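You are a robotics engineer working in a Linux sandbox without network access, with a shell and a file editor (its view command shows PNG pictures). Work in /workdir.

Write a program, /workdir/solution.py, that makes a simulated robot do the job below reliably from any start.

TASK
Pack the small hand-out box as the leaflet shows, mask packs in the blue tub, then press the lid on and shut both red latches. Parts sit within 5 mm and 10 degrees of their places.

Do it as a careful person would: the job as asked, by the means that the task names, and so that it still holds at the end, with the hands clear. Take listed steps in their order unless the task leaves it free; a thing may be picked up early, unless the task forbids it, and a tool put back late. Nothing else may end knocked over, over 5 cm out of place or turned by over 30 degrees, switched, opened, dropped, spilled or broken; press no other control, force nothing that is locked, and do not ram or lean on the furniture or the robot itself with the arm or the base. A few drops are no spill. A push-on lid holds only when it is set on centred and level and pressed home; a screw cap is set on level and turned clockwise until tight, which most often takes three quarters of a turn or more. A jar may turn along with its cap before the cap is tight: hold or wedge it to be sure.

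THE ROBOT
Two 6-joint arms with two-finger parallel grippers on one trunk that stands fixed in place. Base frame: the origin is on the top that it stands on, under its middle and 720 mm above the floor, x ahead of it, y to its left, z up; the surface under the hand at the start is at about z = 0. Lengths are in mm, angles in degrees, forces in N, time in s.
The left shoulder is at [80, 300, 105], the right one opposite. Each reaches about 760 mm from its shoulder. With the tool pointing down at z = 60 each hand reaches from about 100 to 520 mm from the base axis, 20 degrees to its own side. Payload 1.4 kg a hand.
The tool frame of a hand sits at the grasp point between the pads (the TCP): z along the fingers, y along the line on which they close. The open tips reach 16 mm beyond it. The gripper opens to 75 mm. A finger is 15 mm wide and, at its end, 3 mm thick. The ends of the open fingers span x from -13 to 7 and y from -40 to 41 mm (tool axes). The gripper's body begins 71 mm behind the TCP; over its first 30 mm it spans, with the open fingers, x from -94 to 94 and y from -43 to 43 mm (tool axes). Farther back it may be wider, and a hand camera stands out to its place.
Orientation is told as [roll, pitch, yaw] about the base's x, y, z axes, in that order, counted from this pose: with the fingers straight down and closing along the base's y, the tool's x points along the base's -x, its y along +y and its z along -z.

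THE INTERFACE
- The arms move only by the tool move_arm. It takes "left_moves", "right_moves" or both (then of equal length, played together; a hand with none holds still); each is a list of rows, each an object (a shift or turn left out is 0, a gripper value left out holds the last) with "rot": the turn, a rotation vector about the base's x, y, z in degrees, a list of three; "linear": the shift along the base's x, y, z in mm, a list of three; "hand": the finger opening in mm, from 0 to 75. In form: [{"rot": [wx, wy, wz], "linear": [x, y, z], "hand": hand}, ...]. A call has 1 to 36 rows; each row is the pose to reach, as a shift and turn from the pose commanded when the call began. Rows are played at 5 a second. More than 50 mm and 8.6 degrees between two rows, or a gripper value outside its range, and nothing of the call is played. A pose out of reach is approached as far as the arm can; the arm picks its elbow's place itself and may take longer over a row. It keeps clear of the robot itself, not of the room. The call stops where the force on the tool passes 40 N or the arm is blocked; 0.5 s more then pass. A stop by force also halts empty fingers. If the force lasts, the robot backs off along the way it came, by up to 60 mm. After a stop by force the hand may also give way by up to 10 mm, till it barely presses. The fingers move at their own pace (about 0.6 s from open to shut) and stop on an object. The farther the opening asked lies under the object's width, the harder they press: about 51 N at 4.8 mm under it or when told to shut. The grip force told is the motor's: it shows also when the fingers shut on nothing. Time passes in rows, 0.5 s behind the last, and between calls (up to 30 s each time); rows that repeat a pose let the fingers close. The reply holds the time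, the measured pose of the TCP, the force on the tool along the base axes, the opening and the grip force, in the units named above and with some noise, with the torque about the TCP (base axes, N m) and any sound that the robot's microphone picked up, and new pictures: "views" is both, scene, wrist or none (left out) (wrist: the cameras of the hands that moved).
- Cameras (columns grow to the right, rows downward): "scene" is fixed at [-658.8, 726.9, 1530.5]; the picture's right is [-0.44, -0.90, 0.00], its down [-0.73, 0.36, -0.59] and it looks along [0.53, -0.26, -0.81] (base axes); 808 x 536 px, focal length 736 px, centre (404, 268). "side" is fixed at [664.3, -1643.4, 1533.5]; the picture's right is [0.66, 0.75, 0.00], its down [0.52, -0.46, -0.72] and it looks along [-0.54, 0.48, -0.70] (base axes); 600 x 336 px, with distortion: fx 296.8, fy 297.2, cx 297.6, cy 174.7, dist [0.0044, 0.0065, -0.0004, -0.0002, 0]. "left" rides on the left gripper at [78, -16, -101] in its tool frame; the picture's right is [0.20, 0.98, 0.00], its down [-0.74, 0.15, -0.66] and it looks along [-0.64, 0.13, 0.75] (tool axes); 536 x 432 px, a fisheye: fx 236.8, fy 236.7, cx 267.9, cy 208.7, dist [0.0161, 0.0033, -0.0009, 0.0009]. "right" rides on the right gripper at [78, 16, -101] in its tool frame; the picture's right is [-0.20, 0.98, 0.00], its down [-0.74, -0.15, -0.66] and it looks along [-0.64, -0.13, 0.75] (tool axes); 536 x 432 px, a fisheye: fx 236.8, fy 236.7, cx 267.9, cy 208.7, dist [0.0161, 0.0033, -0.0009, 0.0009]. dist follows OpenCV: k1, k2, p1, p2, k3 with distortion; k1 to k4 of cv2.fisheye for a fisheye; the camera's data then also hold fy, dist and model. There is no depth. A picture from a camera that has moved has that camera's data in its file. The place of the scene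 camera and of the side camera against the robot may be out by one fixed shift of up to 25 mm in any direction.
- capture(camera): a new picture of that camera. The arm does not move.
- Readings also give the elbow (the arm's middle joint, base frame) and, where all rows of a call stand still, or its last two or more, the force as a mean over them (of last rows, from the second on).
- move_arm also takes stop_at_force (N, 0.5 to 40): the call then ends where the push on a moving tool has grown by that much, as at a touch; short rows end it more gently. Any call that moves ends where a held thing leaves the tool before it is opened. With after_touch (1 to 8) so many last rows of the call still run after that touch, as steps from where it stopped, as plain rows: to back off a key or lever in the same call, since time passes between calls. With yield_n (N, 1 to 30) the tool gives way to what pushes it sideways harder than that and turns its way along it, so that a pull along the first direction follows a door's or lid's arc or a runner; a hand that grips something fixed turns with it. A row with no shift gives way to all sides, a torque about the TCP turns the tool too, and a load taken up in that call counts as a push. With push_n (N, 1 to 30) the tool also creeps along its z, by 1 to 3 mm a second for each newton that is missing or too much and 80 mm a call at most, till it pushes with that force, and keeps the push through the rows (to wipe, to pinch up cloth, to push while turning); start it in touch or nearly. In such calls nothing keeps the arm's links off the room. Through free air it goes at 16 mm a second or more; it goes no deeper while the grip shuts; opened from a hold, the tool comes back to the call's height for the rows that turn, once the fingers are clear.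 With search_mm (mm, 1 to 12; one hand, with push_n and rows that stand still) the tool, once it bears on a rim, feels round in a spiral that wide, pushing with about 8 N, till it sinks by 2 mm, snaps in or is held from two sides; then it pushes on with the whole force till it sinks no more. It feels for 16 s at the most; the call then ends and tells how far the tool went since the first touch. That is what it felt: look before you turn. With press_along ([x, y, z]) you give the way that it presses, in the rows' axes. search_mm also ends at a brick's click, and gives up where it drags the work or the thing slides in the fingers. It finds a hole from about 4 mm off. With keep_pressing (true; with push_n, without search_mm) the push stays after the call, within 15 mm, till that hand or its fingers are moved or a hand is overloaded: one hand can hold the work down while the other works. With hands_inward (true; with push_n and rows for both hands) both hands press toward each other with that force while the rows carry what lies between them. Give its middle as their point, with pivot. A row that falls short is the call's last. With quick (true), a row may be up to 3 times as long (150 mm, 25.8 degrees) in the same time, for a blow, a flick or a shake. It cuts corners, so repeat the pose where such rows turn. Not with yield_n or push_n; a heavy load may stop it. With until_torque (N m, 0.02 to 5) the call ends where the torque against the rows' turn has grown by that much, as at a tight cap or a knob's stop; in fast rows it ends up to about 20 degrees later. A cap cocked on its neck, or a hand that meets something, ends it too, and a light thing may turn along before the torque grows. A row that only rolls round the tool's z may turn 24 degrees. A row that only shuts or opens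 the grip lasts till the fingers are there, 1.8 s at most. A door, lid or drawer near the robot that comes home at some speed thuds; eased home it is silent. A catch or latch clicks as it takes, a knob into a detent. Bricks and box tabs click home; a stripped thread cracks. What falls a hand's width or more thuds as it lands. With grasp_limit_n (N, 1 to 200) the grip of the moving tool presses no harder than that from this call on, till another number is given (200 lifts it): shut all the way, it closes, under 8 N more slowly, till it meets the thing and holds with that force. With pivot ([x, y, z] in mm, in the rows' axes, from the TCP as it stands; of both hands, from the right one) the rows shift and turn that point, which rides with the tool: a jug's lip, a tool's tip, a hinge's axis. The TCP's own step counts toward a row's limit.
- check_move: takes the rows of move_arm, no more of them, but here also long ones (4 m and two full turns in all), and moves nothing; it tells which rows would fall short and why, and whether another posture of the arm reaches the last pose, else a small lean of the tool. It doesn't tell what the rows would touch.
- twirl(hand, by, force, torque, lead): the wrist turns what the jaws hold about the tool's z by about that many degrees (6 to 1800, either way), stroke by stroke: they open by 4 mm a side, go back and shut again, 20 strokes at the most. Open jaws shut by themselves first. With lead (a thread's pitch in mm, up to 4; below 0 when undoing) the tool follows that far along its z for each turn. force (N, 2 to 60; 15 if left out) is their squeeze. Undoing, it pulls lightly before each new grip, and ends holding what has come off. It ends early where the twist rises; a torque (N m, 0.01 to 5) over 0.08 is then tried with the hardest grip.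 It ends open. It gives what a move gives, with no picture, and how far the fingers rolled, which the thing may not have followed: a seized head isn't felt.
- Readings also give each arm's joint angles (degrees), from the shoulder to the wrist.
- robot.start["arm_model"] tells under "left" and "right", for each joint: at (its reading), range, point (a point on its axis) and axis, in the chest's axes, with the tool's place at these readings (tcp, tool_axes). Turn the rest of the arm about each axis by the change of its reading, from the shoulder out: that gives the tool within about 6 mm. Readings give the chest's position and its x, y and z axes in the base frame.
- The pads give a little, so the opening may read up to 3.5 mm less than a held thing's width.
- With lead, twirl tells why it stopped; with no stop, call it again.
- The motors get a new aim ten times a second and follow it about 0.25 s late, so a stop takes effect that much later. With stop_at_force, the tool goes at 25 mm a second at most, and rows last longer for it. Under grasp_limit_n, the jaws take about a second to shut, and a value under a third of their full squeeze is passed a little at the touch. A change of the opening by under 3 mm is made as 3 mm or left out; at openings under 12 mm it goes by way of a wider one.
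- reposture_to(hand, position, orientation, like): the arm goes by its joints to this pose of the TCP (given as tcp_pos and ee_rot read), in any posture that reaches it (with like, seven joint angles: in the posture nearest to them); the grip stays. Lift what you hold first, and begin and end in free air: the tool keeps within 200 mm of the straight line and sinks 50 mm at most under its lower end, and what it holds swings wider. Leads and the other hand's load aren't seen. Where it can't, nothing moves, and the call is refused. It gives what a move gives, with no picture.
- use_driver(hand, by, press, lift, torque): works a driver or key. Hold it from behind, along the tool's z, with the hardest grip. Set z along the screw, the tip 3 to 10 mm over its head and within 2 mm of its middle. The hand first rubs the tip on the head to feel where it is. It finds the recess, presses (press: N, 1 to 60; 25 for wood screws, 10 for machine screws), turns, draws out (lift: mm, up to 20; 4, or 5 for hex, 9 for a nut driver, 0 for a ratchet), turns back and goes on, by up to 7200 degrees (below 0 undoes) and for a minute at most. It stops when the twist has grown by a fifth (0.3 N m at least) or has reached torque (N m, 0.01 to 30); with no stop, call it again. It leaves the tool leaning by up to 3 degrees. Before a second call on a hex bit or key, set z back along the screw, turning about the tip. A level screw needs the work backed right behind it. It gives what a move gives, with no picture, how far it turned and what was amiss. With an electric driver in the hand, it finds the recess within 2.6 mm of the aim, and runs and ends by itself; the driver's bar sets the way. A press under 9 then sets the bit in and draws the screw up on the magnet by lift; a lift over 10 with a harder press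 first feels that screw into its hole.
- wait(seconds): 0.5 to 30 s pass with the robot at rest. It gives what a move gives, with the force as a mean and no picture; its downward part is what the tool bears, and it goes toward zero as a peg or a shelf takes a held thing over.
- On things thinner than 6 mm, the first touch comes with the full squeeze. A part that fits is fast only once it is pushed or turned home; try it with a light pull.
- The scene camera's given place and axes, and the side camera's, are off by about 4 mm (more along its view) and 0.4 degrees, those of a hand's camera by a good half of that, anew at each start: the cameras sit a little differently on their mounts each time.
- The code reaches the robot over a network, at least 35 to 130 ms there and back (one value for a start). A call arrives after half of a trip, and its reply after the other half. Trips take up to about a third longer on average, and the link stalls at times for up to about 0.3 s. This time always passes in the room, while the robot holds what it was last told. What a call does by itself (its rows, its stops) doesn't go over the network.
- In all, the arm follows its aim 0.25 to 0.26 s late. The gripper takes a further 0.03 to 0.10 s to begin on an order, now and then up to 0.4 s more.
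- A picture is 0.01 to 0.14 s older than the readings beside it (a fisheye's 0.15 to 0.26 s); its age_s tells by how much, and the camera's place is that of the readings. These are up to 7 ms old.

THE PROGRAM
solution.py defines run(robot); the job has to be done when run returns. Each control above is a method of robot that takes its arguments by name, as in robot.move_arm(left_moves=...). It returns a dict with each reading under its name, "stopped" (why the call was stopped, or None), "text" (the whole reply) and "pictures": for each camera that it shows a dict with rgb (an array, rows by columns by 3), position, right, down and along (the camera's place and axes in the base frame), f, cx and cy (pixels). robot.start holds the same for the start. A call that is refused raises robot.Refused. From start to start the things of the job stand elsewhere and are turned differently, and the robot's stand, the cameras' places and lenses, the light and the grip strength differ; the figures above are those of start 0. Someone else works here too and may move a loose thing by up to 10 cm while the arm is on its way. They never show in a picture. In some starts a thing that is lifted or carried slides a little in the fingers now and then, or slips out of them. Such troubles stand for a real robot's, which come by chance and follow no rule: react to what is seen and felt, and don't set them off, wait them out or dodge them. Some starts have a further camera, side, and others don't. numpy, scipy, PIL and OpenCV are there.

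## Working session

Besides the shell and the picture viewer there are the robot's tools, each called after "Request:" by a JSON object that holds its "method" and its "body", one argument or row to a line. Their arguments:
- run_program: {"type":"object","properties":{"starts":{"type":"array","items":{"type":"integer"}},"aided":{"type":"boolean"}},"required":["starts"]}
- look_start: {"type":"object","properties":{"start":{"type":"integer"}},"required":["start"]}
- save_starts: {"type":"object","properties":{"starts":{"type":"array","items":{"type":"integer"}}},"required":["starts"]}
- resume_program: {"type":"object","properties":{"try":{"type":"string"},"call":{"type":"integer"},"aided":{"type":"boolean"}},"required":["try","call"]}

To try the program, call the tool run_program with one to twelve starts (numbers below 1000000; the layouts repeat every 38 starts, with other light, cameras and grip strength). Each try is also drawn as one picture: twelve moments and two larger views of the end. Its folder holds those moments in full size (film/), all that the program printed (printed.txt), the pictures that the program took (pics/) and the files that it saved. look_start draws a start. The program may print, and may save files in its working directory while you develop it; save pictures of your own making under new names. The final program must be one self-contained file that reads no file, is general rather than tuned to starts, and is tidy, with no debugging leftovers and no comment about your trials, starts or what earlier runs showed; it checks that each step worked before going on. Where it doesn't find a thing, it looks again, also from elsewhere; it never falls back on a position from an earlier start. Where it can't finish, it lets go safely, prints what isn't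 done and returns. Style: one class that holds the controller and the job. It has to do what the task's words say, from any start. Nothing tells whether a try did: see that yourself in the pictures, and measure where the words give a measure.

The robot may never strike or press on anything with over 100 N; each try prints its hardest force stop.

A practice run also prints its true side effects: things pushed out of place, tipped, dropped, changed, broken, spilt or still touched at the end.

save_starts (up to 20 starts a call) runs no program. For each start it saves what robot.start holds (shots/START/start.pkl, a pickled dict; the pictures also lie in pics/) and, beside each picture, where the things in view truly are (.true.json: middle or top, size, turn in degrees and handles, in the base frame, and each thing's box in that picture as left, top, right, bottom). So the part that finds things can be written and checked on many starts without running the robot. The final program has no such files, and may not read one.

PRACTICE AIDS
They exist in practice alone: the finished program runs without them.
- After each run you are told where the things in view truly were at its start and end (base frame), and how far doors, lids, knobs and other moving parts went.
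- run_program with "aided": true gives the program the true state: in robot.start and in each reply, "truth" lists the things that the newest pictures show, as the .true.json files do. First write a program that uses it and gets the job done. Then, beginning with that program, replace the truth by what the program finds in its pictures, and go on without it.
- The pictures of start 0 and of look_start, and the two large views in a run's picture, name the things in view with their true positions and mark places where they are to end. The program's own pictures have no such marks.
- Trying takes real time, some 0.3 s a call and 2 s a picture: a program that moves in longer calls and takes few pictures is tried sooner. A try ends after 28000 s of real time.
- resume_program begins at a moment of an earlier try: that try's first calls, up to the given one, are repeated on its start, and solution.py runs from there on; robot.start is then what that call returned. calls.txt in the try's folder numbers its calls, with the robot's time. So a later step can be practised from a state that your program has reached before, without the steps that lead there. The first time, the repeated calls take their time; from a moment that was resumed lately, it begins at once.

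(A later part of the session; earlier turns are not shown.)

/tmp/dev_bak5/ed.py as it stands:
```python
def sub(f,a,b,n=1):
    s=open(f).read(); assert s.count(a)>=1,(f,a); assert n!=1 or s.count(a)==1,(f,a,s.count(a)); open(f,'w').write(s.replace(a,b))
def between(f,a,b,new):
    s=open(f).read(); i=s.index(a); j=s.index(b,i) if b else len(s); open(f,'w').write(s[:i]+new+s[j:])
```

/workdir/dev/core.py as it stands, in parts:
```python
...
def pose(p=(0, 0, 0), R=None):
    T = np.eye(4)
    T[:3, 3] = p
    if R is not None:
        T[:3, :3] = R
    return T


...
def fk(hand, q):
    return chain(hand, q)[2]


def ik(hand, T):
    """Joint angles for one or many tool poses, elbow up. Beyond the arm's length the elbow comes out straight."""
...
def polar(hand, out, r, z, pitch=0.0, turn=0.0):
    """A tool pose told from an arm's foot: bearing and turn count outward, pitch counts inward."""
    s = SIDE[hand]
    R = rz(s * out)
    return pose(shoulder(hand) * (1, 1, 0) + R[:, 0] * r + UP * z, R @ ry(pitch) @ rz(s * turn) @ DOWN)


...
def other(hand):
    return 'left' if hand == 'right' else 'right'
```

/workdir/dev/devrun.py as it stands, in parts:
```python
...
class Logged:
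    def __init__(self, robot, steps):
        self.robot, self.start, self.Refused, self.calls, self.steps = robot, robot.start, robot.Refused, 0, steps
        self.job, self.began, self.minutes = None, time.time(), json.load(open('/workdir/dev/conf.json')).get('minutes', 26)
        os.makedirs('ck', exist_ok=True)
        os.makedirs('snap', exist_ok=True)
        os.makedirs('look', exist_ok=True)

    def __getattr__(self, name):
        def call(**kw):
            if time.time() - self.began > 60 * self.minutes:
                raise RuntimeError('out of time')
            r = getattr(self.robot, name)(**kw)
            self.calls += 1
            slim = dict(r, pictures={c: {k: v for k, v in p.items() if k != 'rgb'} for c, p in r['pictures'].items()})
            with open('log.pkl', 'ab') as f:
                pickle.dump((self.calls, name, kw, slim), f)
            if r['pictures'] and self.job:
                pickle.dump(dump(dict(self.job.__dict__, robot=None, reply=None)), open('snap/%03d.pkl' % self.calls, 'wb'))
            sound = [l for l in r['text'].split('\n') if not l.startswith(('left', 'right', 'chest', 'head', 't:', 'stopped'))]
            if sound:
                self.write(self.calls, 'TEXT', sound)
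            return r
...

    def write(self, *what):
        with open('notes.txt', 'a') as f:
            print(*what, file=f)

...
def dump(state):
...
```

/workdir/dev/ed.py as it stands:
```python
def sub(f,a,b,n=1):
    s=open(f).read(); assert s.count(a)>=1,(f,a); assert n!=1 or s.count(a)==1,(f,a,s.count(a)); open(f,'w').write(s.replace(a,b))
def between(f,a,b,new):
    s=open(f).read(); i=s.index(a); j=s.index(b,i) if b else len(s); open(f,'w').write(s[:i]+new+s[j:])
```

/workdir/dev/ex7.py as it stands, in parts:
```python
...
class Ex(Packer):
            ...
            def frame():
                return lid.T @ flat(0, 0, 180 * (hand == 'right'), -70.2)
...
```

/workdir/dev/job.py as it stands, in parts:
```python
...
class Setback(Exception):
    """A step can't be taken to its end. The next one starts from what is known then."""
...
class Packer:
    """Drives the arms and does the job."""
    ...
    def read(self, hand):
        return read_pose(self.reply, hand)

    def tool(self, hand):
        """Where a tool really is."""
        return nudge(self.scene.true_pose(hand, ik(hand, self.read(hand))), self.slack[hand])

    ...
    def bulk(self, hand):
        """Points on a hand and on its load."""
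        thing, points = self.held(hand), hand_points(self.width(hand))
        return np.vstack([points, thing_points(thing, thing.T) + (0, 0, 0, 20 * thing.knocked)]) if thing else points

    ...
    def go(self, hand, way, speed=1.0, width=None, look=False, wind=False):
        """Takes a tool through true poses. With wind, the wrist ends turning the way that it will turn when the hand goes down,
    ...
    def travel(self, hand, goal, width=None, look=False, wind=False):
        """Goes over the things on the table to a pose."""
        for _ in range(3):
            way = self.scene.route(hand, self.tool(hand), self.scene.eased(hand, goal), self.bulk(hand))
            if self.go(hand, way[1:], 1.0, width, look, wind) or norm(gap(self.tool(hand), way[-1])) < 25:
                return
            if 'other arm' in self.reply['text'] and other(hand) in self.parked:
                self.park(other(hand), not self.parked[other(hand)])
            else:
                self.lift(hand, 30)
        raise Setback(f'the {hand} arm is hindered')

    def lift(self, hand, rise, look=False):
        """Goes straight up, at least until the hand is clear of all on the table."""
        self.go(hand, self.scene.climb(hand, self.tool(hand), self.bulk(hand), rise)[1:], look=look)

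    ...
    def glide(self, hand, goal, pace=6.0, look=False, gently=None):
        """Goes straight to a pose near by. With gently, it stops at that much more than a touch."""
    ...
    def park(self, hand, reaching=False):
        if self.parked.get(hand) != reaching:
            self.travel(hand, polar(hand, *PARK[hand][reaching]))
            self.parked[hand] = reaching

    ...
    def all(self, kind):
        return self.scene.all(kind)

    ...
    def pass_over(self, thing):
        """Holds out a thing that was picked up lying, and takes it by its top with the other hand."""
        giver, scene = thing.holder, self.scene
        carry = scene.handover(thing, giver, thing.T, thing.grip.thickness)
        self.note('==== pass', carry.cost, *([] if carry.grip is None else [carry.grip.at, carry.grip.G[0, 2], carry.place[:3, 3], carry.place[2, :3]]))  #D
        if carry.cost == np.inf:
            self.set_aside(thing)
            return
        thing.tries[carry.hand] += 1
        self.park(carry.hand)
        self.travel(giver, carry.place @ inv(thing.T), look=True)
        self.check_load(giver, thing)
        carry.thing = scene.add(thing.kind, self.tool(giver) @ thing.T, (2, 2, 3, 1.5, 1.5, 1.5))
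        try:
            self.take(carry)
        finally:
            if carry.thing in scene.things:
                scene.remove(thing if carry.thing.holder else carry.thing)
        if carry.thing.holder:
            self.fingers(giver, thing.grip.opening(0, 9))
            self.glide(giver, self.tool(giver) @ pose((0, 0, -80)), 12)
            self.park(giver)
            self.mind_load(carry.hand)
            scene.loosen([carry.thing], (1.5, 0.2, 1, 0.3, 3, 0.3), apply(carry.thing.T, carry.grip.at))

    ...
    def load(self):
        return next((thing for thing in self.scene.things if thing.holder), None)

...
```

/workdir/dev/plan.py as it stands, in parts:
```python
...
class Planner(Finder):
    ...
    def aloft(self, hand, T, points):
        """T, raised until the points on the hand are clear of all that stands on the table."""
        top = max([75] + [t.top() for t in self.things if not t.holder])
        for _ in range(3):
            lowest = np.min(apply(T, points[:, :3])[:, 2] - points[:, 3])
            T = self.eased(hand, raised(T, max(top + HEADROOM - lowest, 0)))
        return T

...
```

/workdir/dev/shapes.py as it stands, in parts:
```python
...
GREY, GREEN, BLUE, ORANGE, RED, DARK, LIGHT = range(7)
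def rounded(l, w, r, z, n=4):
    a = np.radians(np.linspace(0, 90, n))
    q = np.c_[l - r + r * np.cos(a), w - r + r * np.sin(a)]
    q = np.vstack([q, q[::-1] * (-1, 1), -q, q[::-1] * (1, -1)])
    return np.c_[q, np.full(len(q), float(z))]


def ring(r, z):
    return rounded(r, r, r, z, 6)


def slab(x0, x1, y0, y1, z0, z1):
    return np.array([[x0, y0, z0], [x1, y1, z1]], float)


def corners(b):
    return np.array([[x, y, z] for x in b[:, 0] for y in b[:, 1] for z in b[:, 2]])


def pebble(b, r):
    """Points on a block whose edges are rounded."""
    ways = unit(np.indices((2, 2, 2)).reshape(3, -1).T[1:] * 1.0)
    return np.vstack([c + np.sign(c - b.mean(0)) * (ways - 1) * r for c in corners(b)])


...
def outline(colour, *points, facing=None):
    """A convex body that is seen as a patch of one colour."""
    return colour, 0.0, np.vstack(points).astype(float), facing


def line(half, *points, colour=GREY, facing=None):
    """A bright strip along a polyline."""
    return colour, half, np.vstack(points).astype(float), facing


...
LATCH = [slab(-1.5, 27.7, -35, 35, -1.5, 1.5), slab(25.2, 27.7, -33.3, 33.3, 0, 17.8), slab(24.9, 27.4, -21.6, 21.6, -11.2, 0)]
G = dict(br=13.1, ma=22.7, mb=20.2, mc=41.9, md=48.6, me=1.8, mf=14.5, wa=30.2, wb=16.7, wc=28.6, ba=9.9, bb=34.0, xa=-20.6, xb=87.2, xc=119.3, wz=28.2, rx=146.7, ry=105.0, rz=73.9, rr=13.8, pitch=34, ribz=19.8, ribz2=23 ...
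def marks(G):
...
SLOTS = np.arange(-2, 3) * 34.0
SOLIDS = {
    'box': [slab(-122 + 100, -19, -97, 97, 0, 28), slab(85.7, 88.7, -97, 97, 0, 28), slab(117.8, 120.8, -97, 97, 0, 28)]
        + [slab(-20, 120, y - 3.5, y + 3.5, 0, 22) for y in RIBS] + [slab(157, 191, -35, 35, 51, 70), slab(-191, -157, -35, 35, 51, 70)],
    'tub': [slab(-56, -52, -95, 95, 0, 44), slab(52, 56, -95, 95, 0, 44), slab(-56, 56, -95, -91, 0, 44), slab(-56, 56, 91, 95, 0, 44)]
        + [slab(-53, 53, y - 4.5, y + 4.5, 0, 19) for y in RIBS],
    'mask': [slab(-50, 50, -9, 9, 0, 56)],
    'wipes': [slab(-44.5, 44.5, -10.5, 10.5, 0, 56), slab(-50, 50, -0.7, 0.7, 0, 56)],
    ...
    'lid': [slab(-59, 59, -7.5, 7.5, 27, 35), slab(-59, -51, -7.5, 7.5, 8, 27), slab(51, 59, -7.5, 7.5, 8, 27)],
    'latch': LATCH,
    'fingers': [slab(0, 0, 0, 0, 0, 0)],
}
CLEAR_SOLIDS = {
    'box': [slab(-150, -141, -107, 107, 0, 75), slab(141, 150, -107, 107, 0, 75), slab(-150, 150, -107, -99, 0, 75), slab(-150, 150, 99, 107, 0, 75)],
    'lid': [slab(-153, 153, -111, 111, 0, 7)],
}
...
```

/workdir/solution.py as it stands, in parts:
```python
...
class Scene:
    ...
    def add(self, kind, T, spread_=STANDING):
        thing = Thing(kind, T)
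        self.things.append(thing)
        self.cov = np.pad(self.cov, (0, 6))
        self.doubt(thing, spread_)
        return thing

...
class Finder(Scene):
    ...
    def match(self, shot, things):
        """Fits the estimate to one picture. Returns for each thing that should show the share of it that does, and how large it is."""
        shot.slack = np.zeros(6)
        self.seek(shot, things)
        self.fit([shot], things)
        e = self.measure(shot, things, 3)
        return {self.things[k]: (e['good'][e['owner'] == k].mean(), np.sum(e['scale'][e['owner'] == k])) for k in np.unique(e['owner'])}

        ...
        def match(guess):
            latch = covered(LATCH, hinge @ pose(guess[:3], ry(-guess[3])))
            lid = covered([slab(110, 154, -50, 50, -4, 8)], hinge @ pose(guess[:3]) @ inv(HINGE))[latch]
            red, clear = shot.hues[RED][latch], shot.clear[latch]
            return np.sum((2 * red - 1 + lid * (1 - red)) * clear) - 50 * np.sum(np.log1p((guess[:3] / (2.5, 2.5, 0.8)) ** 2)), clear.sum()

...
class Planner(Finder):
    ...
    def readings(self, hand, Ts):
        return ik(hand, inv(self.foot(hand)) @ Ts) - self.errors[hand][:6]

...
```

Request:
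{"method": "resume_program", "body": {
  "try": "027_start42",
  "call": 159,
  "aided": true
}}

```text
start 42: the program ran to its end; ended at 1149 s after 222 calls; force stops 0; side effects: none; picture: runs/028_start42/film.png
truly, at the start (base frame, mm): hand-out box middle [248.0, 17.0, 38.0], turned 102.0 degrees; mask tub middle [631.0, 37.0, 22.0], turned 133.0 degrees; face mask pack middle [305.0, 237.0, 28.0], turned -14.0 degrees; pocket wipes pack middle [404.0, -267.0, 28.0], turned 59.0 degrees; pocket gel bottle middle [461.0, 64.0, 33.0], turned -175.0 degrees; face mask pack middle [319.0, 288.0, 28.0], turned -6.0 degrees; pocket wipes pack middle [234.0, -328.0, 28.0], turned 68.0 degrees; pocket gel bottle middle [414.0, -415.0, 33.0], turned 14.0 degrees; face mask pack middle [331.0, 404.0, 28.0], turned -60.0 degrees; pocket wipes pack middle [480.0, -409.0, 28.0], turned 61.0 degrees; pocket gel bottle middle [422.0, -45.0, 33.0], turned -113.0 degrees; face mask pack middle [338.0, 558.0, 28.0], turned 119.0 degrees; pocket wipes pack middle [531.0, -193.0, 28.0], turned -77.0 degrees; pocket gel bottle middle [478.0, -202.0, 33.0], turned -110.0 degrees; face mask pack middle [149.0, 410.0, 28.0], turned 128.0 degrees; pocket wipes pack middle [313.0, -425.0, 28.0], turned -169.0 degrees
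truly, at the end (base frame, mm): hand-out box middle [247.0, 16.0, 38.0], turned 102.0 degrees; mask tub middle [266.0, -64.0, 26.0], turned 102.0 degrees; face mask pack middle [266.0, -66.0, 36.0], turned -78.0 degrees; pocket wipes pack middle [239.0, 47.0, 32.0], turned 102.0 degrees; pocket gel bottle middle [225.0, 115.0, 37.0], turned 137.0 degrees; face mask pack middle [233.0, -72.0, 36.0], turned -77.0 degrees; pocket wipes pack middle [273.0, 54.0, 32.0], turned 102.0 degrees; pocket gel bottle middle [192.0, 110.0, 37.0], turned 142.0 degrees; face mask pack middle [200.0, -79.0, 36.0], turned -77.0 degrees; pocket wipes pack middle [173.0, 33.0, 32.0], turned -78.0 degrees; pocket gel bottle middle [291.0, 130.0, 37.0], turned -145.0 degrees; face mask pack middle [298.0, -57.0, 36.0], turned -78.0 degrees; pocket wipes pack middle [306.0, 62.0, 32.0], turned 102.0 degrees; pocket gel bottle middle [158.0, 103.0, 37.0], turned -19.0 degrees; face mask pack middle [331.0, -49.0, 36.0], turned -78.0 degrees; pocket wipes pack middle [206.0, 40.0, 32.0], turned -78.0 degrees
Setback: a wipes slipped out of the fingers
Setback: the right arm is hindered
The box is packed and shut.
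```

```bash
cd /workdir/dev; cut -c1-190 ../runs/028_start42/notes.txt | grep -v -E "^[0-9]+ [0-9]+ +(line|down|over|look|in hand|leant|slant)|ERR" | head -90
```

```text
161 489 spot wipes [(0.7, 0.92, 1796), (0.38, 0.19, 5), (0.35, 0.0, 38), (0.32, 0.0, -76)] [ 528.5 -391.5   15.6]
164 502 spot close wipes 3 [(0.73, 0.85, 12439), (0.55, 0.0, 111), (0.55, 0.0, 111), (0.54, 0.0, 110)]
164 FOUND wipes [ 532.7 -391.4   10.5] [-0.0, 1.0, -0.0] 47 [([529.0, -389.0, 11.0], 47.0, 90)]
164 502 ==== wipes right 3.6 lean 12 at [ 0.  0. 47.] [ 535.2 -196. ] -> [33.3 68.   4. ] 
168 519    at [ 0.4 -0.   3.7  0.  -0.4  0.1]
169 520    at [ 0.1  0.2 -1.5 -0.2 -0.1  0.2]
170 522 grip 23.1 28.0
171 525 stop stopped in row 10 (right hand): the held thing left the tool; the commanded pose is n [210.4 -65.7  -2.9  -5.2 -10.5   0.4] [2.6, 3.5, 2.5]
172 527 SLIPPED wipes [387.6 -36.7 150.2] set()
172 527 SETBACK a wipes slipped out of the fingers
174 537 spot wipes [] none
175 542 spot wipes [(0.35, 0.0, -66), (0.33, 0.0, -28), (0.33, 0.0, -81), (0.32, 0.0, -72)] none
177 554 spot wipes [(0.69, 0.93, 1986), (0.69, 0.94, 1990), (0.43, 0.0, 15), (0.39, 0.0, -61)] [504.3  15.3  13.3]
180 567 spot close wipes 3 [(0.73, 0.85, 11046), (0.66, 0.1, 388), (0.65, 0.86, 10853), (0.6, 0.05, 320)]
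180 FOUND wipes [510.   14.3  10.5] [0.0, -1.0, 0.0] 76 [([502.0, 18.0, 11.0], 77.0, 90)]
180 567 ==== pick wipes right 5.9 lean 0 at [-28.   0.  28.] [ 0.5 -0.9 -0. ] [ 532.1 -391.5   10.6]
185 591    at [ 0.8  0.2  0.8  0.  -0.1  0.3]
186 593 grip 55.3 33.7
186 593 ==== pass 6.8 [32.  0. 47.] -0.2 [387.6 -73.8 155.8] [-0.5  0.   0.9]
191 616    at [-2.  -1.6  2.4 -0.8  0.5 -0.1]
192 618 grip 20.6 26.7
195 624 stop ['row 8 (row 8: the arm would meet the other arm; short by 6.0 mm and 2.0 degrees)'] [225.2 337.4 -50.5 -55.4   0.  122.1] [-9.3, -1.3, 4.0]
197 626 stop ['row 2 (row 2: the arm would meet the other arm; short by 13.0 mm and 3.0 degrees)'] [226.  324.7 -43.4 -48.2   5.9 121.5] [-9.3, 0.2, -1.6]
199 629 stop ['row 3 (row 3: the arm would meet the other arm; short by 18.0 mm and 5.0 degrees)'] [240.5 304.1 -42.9 -38.3  11.3 115.9] [-11.2, 2.9, -2.0]
200 630 SETBACK the right arm is hindered
202 637 stop ['row 8 (row 8: joint 4 at its end (1 is at the shoulder); short by 6.0 mm and 2.0 de [-10.9   0.3   1.9  -0.6   2.8  -0.2] [6.1, -1.8, 0.9]
210 656 rests [136.7  58.4  -3.5] 43.9 False ([-5], 0.36, 52)
210 656 ==== wipes left 2.5 lean 0 at [ 0.  0. 47.] [450.7 119.6] -> [33.3 68.   4. ] 
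214 668    at [ 1.1 -1.5  4.4 -0.2 -0.6 -0.3]
215 670    at [-0.6 -0.1 -1.1  0.1  0.1 -0.2]
216 671 grip 20.6 27.2
223 693 stop stopped in row 8 (left hand): the force on the tool changed by as much as was asked;  [ 0.3 -0.8  5.4 -0.3 -0.1  0.1] [-1.5, 2.1, -1.8]
225 697 rests [ 0.5 -1.6  0.5] 0.7 True ([27, -11, -24], 0.75, 76)
225 697 ==== pick wipes left 9.5 lean 0 at [12.  0. 28.] [ 0.5 -0.9 -0. ] [509.9  15.3  10.4]
229 712    at [-3.1  2.1 -2.8  0.5  1.1 -0.1]
230 714    at [-0.2  0.2 -1.6  0.   0.2 -0.1]
231 716 grip 55.3 33.6
231 716 ==== pass 6.3 [32.  0. 47.] -0.2 [324.8 -46.8 155.8] [0.  0.5 0.9]
237 738    at [ 1.   0.2  0.7  0.1 -0.  -1.1]
238 740 grip 20.6 28.0
245 763 stop stopped in row 8 (right hand): the force on the tool changed by as much as was asked; [ 0.2 -2.1  4.8 -0.3 -0.1  0.1] [-0.5, 3.3, 0.7]
247 767 rests [ -53.3 -196.5   -3.4] 16.6 False ([16], 0.71, 52)
247 767 ==== wipes left 2.4 lean 0 at [ 0.  0. 47.] [ 130.4 -161.7] -> [ 33.3 -68.    4. ] 
252 787    at [ 0.7 -0.9 -1.1 -0.4 -0.1  0.5]
253 789 grip 20.6 27.2
260 808 stop stopped in row 9 (left hand): the force on the tool changed by as much as was asked;  [-0.3 -1.5  3.7 -0.6 -0.1 -0.2] [-1.5, 1.1, -0.5]
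262 812 rests [-0.5 -2.3  0.5] 0.9 True ([34, -16, -10], 0.96, 54)
262 812 ==== bottle right 1.5 lean 0 at [ 0.  0. 58.] [ 418.6 -415.6] -> [103.2  34.    4. ] 
267 830    at [-0.4 -0.   2.8 -0.1 -0.4  0.1]
268 831    at [ 1.5 -0.5 -0.6 -0.3 -0.3  0. ]
269 833 grip 18.5 22.7
274 850 stop stopped in row 9 (right hand): the force on the tool changed by as much as was asked; [-0.1 -0.5  6.2  0.4 -0.2  0.3] [-2.1, -6.6, -2.8]
276 854 rests [0.1 1.2 0.3] 0.4 True ([18], 0.84, 36)
276 854 ==== bottle right 1.8 lean 0 at [ 0.  0. 58.] [ 483.4 -203.6] -> [103.2  68.    4. ] 
280 867    at [ 1.1  0.5  2.3 -0.1 -0.2 -0.1]
281 869 grip 18.2 23.1
287 887 stop stopped in row 9 (right hand): the force on the tool changed by as much as was asked; [ 0.1 -1.   5.1  0.1 -0.  -0.1] [-0.9, -5.5, -1.9]
289 890 stop ['row 6 (row 6: the arm would meet the other arm; short by 12.0 mm and 0.0 degrees)'] [11.8  5.3 -2.5 -0.   0.3  0.5] [0.7, 5.3, 1.4]
289 890 rests [-0.4  1.1  0.3] 0.4 True ([18], 0.86, 35)
289 890 ==== bottle left 1.8 lean 0 at [ 0.  0. 58.] [468.4  62.1] -> [103.2   0.    4. ] 
294 909    at [ 0.1 -0.9  0.9  0.1  0.2 -0.1]
295 911 grip 18.5 22.8
300 926 stop stopped in row 8 (left hand): the force on the tool changed by as much as was asked;  [-0.7  0.7  5.   0.1 -0.  -0.2] [-1.3, 1.3, 1.1]
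302 930 rests [-0.2 -1.   0.3] 0.2 True ([11], 0.68, 36)
302 930 ==== bottle right 1.9 lean 0 at [ 0.  0. 58.] [ 470.5 -118.1] -> [103.2 -34.    4. ] 
307 948    at [-0.2  0.  -0.1 -0.  -0.   0.1]
308 950 grip 18.5 22.7
316 972 rests [-0.7  0.9  0.3] 0.3 True ([19], 0.85, 36)
316 972 ==== bottle left 2.1 lean 0 at [ 0.  0. 58.] [429.1 -47.1] -> [103.2 -68.    4. ] 
321 991    at [ 0.2 -0.   0.5  0.1 -0.3  0.1]
322 992 grip 18.5 22.0
327 1008 stop stopped in row 8 (left hand): the force on the tool changed by as much as was asked;  [-0.4  0.4  4.7  0.   0.2 -0.2] [-1.4, 0.6, -0.2]
329 1012 rests [-0.2 -1.4  0.2] 0.2 True ([11], 0.67, 36)
329 1012 ==== lid left 2.3 lean 0 at [ 0.  0. 31.] [588.8 323.1] -> [ 0.  -0.  70.2] 
333 1025    at [-0.7 -0.5  1.6  0.1 -0.2  0.1]
334 1026 grip 17.5 46.1
340 1049 stop stopped in row 8 (left hand): the force on the tool changed by as much as was asked;  [ 0.9 -0.5  5.7 -0.2 -0.  -0.1] [-0.2, 0.1, 4.1]
340 1049    lid at 0 [ 0.8 -0.8  1.6 -0.2 -0.  -0.1]
341 1051    press 7 0 [ 1.1 -0.2  7.3] [-1.7 -0.4 -1.   0.2  0.  -0.3]
342 1052    press 11 -0.1 [0.2 1.8 9.9] [-1.2  1.  -1.8  0.4  0.3 -0.2]
343 TEXT ['heard: snap']
343 1054    press 15 0.2 [-1.   2.7 11.9] [-2.2  1.4 -3.3  0.8  0.5 -0.2]
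346 1059 rests [ 2.6 -0.1 -0.2] 0.1 True ([192], 0.91, 345)
346 1059 ==== latch left [224.8 175.9]
347 1066 latch -10.0 [-2.  -0.5  0.2] 1.0
353 1080    swung 37.3 [ 1.8 -0.4 -1.5] [ 0.8  2.5 -3.5]
355 1086 latch 79.5 [-0.5 -0.5  0. ] 1.0
357 1091 stop stopped in row 7 (left hand): the force on the tool changed by as much as was asked;  [-0.8 -0.4  9.3 -0.3 -0.2 -0.3] [0.2, 2.1, 2.9]
357 1091    touch [-0.3  1.   4.2]
358 1093    press 7 0 [-2.4  1.9  6.8] [ 0.5  0.6 -0.7  0.6  0.2 -0.1]
```

View /workdir/runs/028_start42/film.png

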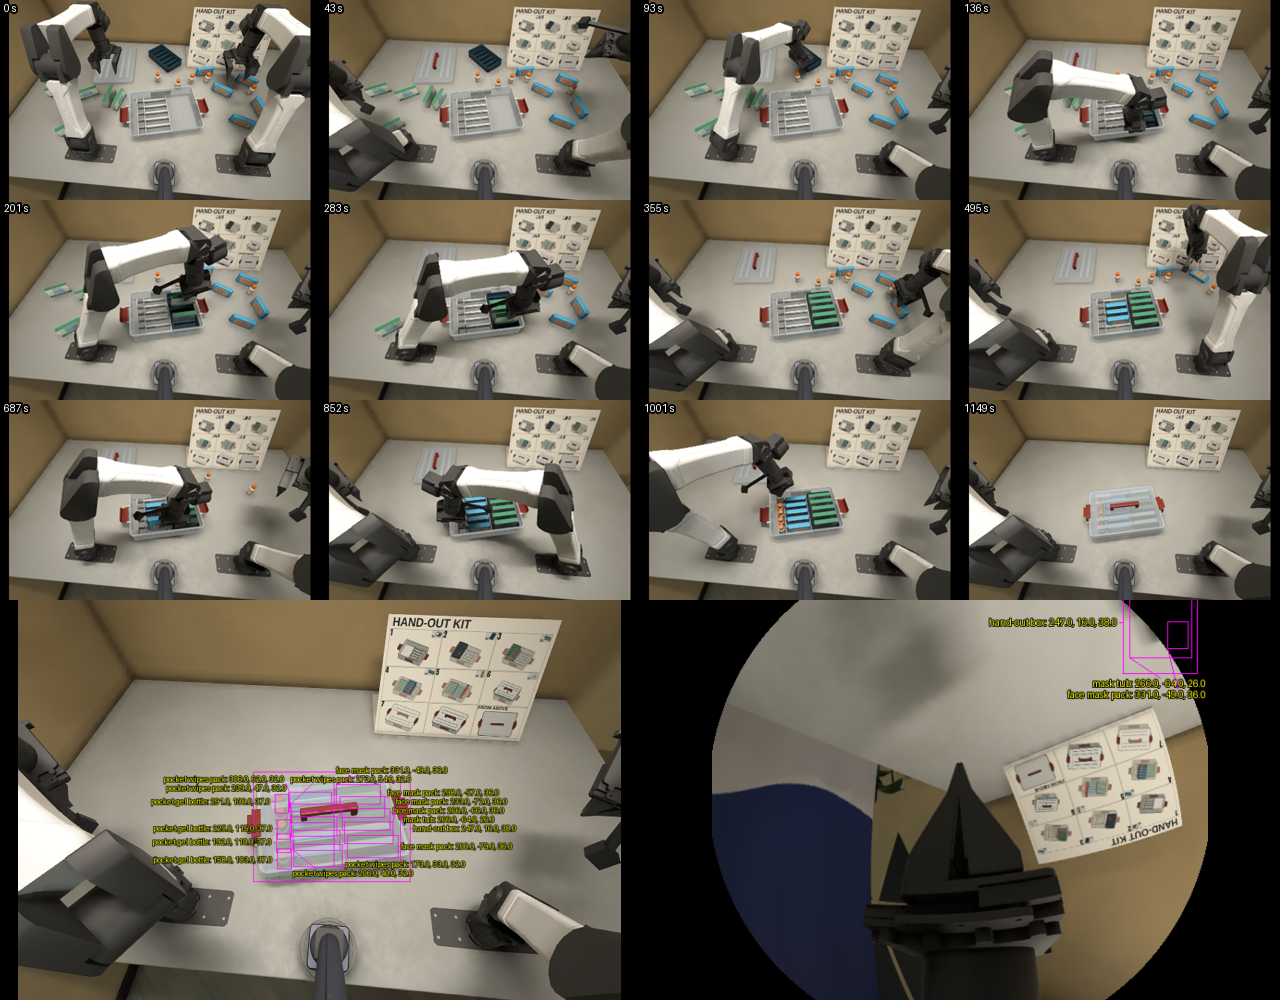

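```bash
cd /workdir/dev; cp -r /workdir/dev /tmp/dev_bak6 2>/dev/null; python3 - <<'E'
import pickle, shapes
pickle.dump((shapes.MARKS, shapes.SOLIDS), open('/tmp/marks_old.pkl','wb'))
E
cat > /tmp/e2.py <<'E'
from ed import *
between('shapes.py', "G = dict(br=13.1", "SOLIDS = {", '''OPEN_LATCH = np.array([[x, s * y, z] for x, y, z in ((158, 33.8, 59), (184.5, 33.8, 51.7), (190, 29.6, 68.3)) for s in (1, -1)])
# The slots of a row, and the ribs between them.
SLOTS, RIBS = np.arange(-2, 3) * 34.0, np.arange(-2.5, 3) * 34.0
# What the cameras see of each kind, in its own frame.
MARKS = {
    'box': [line(2.3, rounded(146.7, 105, 13.8, 73.9), (146.7, 91.2, 73.9)),
            *[line(1.5, (x, -92, 28.2), (x, 92, 28.2)) for x in (-20.6, 87.2, 119.3)],
            *[line(3.5, (-12, y, 19.8), (78, y, 19.8)) for y in RIBS],
            *[line(2.5, (95, y, 23.3), (111, y, 23.3)) for y in RIBS],
            *[outline(RED, OPEN_LATCH * (s, 1, 1)) for s in (1, -1)]],
    'tub': [outline(DARK, rounded(55.5, 94.5, 6, 41.9), rounded(52.9, 92.4, 6, 0)),
            *[line(4, (-40, y, 18), (40, y, 18)) for y in RIBS]],
    'mask': [outline(GREEN, rounded(49.6, 8.5, 0.1, 56, 2)),
             *[outline(BLUE, corners(slab(-22.7, 22.7, y, y, 20.2, 41.9)), facing=(0, 1, 0)) for y in (-9, 9)],
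             *[outline(GREEN, corners(slab(-48.6, 48.6, y, y, 1.8, 14.5)), facing=(0, 1, 0)) for y in (-9, 9)]],
    'wipes': [outline(BLUE, *[rounded(45.7 - i, 10 - i, 4.5 - i, z, 3) for i, z in ((4, 0), (0, 4), (0, 53.5), (4, 57.5))]),
              *[outline(ORANGE, rounded(30.2, 16.7, 6, y, 3)[:, [0, 2, 1]] + (0, 0, 28.6), facing=(0, 1, 0)) for y in (-10.5, 10.5)]],
    'bottle': [outline(ORANGE, ring(8.7, 50.5), ring(8.7, 65.4)),
               *[line(1.8, ring(13.1, z), (13.1, 0, z), colour=ORANGE, facing=(1, 1, 0)) for z in (9.9, 34)]],
    'lid': [outline(RED, pebble(slab(-60.5, 60.5, -8.7, 8.7, 26.3, 36), 2.3)),
            *[outline(RED, pebble(slab(s * 49.8, s * 59.9, -8.4, 8.4, 8.2, 29.3), 1)) for s in (1, -1)],
            *[outline(LIGHT, corners(slab(-121.8, 121.8, y - 7.6, y + 7.6, 8, 8))) for y in (-76.6, -40.8, 40.8, 76.6)]],
    'fingers': [(DARK, -1.0, np.array([(5.1, -18.9, -42), (3.5, -6.3, -9), (4.3, -1.9, 16),
                                       (4.3, 1.9, 16), (3.5, 6.3, -9), (5.1, 18.9, -42)]), None)],
}
# The blocks that each kind is made of: those that hide what is behind them, and those that are seen through.
''')
sub('shapes.py', """    'box': [slab(-122 + 100, -19, -97, 97, 0, 28), slab(85.7, 88.7, -97, 97, 0, 28), slab(117.8, 120.8, -97, 97, 0, 28)]
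        + [slab(-20, 120, y - 3.5, y + 3.5, 0, 22) for y in RIBS] + [slab(157, 191, -35, 35, 51, 70), slab(-191, -157, -35, 35, 51, 70)],
    'tub': [slab(-56, -52, -95, 95, 0, 44), slab(52, 56, -95, 95, 0, 44), slab(-56, 56, -95, -91, 0, 44), slab(-56, 56, 91, 95, 0, 44)]
        + [slab(-53, 53, y - 4.5, y + 4.5, 0, 19) for y in RIBS],
""", """    'box': [slab(-22, -19, -97, 97, 0, 28), slab(85.7, 88.7, -97, 97, 0, 28), slab(117.8, 120.8, -97, 97, 0, 28),
            *[slab(-20, 120, y - 3.5, y + 3.5, 0, 22) for y in RIBS], slab(157, 191, -35, 35, 51, 70), slab(-191, -157, -35, 35, 51, 70)],
    'tub': [slab(-56, -52, -95, 95, 0, 44), slab(52, 56, -95, 95, 0, 44), slab(-56, 56, -95, -91, 0, 44), slab(-56, 56, 91, 95, 0, 44),
            *[slab(-53, 53, y - 4.5, y + 4.5, 0, 19) for y in RIBS]],
""")
sub('shapes.py', "    'latch': LATCH,\n", "")
sub('shapes.py', """    'box': [slab(-150, -141, -107, 107, 0, 75), slab(141, 150, -107, 107, 0, 75), slab(-150, 150, -107, -99, 0, 75), slab(-150, 150, 99, 107, 0, 75)],""",
"""    'box': [slab(-150, -141, -107, 107, 0, 75), slab(141, 150, -107, 107, 0, 75),
            slab(-150, 150, -107, -99, 0, 75), slab(-150, 150, 99, 107, 0, 75)],""")
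sub('job.py', """            self.glide(giver, self.tool(giver) @ pose((0, 0, -80)), 12)
            self.park(giver)
""", """            self.glide(giver, self.tool(giver) @ pose((0, 0, -80)), 12)
            self.swing_out(giver)
            self.park(giver)
""")
sub('job.py', """            if 'other arm' in self.reply['text'] and other(hand) in self.parked:
                self.park(other(hand), not self.parked[other(hand)])
            else:
                self.lift(hand, 30)
        raise Setback(f'the {hand} arm is hindered')
""", """            if 'other arm' not in self.reply['text']:
                self.lift(hand, 30)
            elif other(hand) in self.parked:
                self.park(other(hand), not self.parked[other(hand)])
            else:
                self.swing_out(other(hand))
        raise Setback(f'the {hand} arm is hindered')

    def swing_out(self, hand):
        \"\"\"Turns a whole arm about its foot, away from the other one.\"\"\"
        q = ik(hand, self.tool(hand))
        way = [fk(hand, q - np.eye(6)[0] * angle) for angle in np.linspace(0, np.clip(q[0] + 20, 5, 40), 6)[1:]]
        self.go(hand, [self.scene.aloft(hand, T, self.bulk(hand)) for T in way])
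""")
E
PYTHONPATH=. python3 /tmp/e2.py; python3 - <<'E'
import pickle, numpy as np
from shapes import *
M,S=pickle.load(open('/tmp/marks_old.pkl','rb'))
for k in MARKS:
    assert len(M[k])==len(MARKS[k])
    for a,b in zip(M[k],MARKS[k]):
        assert a[0]==b[0] and a[1]==b[1] and np.allclose(a[2],b[2]) and a[3]==b[3],(k,a,b)
    assert np.allclose(S[k],SOLIDS[k])
print('same'); print(ik('left',polar('left',30,300,200)), ik('right',polar('right',30,300,200)))
E
grep -n "'latch'" *.py | grep -v "^t[0-9]\|^ex" | cut -c1-140; python3 -m pyflakes --version; which flake8 pycodestyle
```

```text
same
[-30.          19.21238611  64.61310444  96.17450945  90.
   0.        ] [-30.          19.21238611  64.61310444  96.17450945  90.
   0.        ]
job.py:637:        self.note('latch', angle, (inv(expected) @ hinge)[:3, 3], share)  #D
job.py:726:        return parts * ('lid' in parts) + ['latch'] * len(self.unlatched) + ['box back in its place'] * self.displaced()
job.py:737:        elif kind == 'latch':
python3.13: No module named pyflakes
which: no flake8 in (/usr/local/sbin:/usr/local/bin:/usr/sbin:/usr/bin:/sbin:/bin)
which: no pycodestyle in (/usr/local/sbin:/usr/local/bin:/usr/sbin:/usr/bin:/sbin:/bin)
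```

```bash
cd /workdir/dev; cat > /tmp/e3.py <<'E'
from ed import *
sub('devrun.py', """            r = getattr(self.robot, name)(**kw)
""", """            self.inject(kw)
            r = getattr(self.robot, name)(**kw)
""")
sub('devrun.py', """    def write(self, *what):
""", """    def inject(self, kw):
        load = self.job and self.job.load()
        moves = load and load.grip and kw.get(load.holder + '_moves')
        if not moves or len(moves) < 14 or 'stop_at_force' in kw or not self.drops.get(load.kind):
            return
        n, share = self.drops[load.kind][0]
        if sum(t.packed for t in self.job.all(load.kind)) < n or not load.grip.by_top:
            return
        self.drops[load.kind].pop(0)
        r = int(share * (len(moves) - 7)) + 3
        del moves[r + 4:]
        moves[r]['hand'], moves[r + 2]['hand'] = min(75, load.grip.thickness + 10.0), 0.0
        self.write(self.calls, 'SETBACK injected', load.kind, r)

    def write(self, *what):
""")
sub('devrun.py', """        os.makedirs('ck', exist_ok=True)
""", """        self.drops = json.load(open('/workdir/dev/conf.json')).get('drops', {})
        os.makedirs('ck', exist_ok=True)
""")
E
PYTHONPATH=. python3 /tmp/e3.py; cat > build.py <<'E'
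import re, sys, os
seen = set()
def load(name):
    if name in seen: return ''
    seen.add(name)
    out = []
    for line in open(f'/workdir/dev/{name}.py'):
        m = re.match(r'from (\w+) import \*', line)
        out.append(load(m.group(1)) if m and os.path.exists(f'/workdir/dev/{m.group(1)}.py') else line)
    return ''.join(out)
text = load(sys.argv[1])
if sys.argv[1] == 'final':
    text = open('/workdir/dev/head.txt').read() + ''.join(l for l in text.splitlines(True) if not l.rstrip().endswith('#D'))
    text = re.sub(r'\n{3,}(?=    )', '\n\n', text)
    text = re.sub(r'\n+(?=# -{20})', '\n\n\n', text)
open('/workdir/solution.py', 'w').write(text)
E
cat > final.py <<'E'
from job import *


def run(robot):
    Packer(robot).run()
E
cat > head.txt <<'E'
"""Packs the hand-out box: the tub, the mask packs, the wipes and the bottles; then the lid and its two latches.

The hand cameras keep one estimate of where the things are and of how the arms differ from their readings. Each step
is chosen from that estimate and checked by grip width, sound or a new picture. What is missing is looked for.
Lengths are in mm, angles in degrees, forces in N.
"""
E
python3 build.py devrun; echo '{"minutes": 45}' > conf.json
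```

```text
(no output)
```

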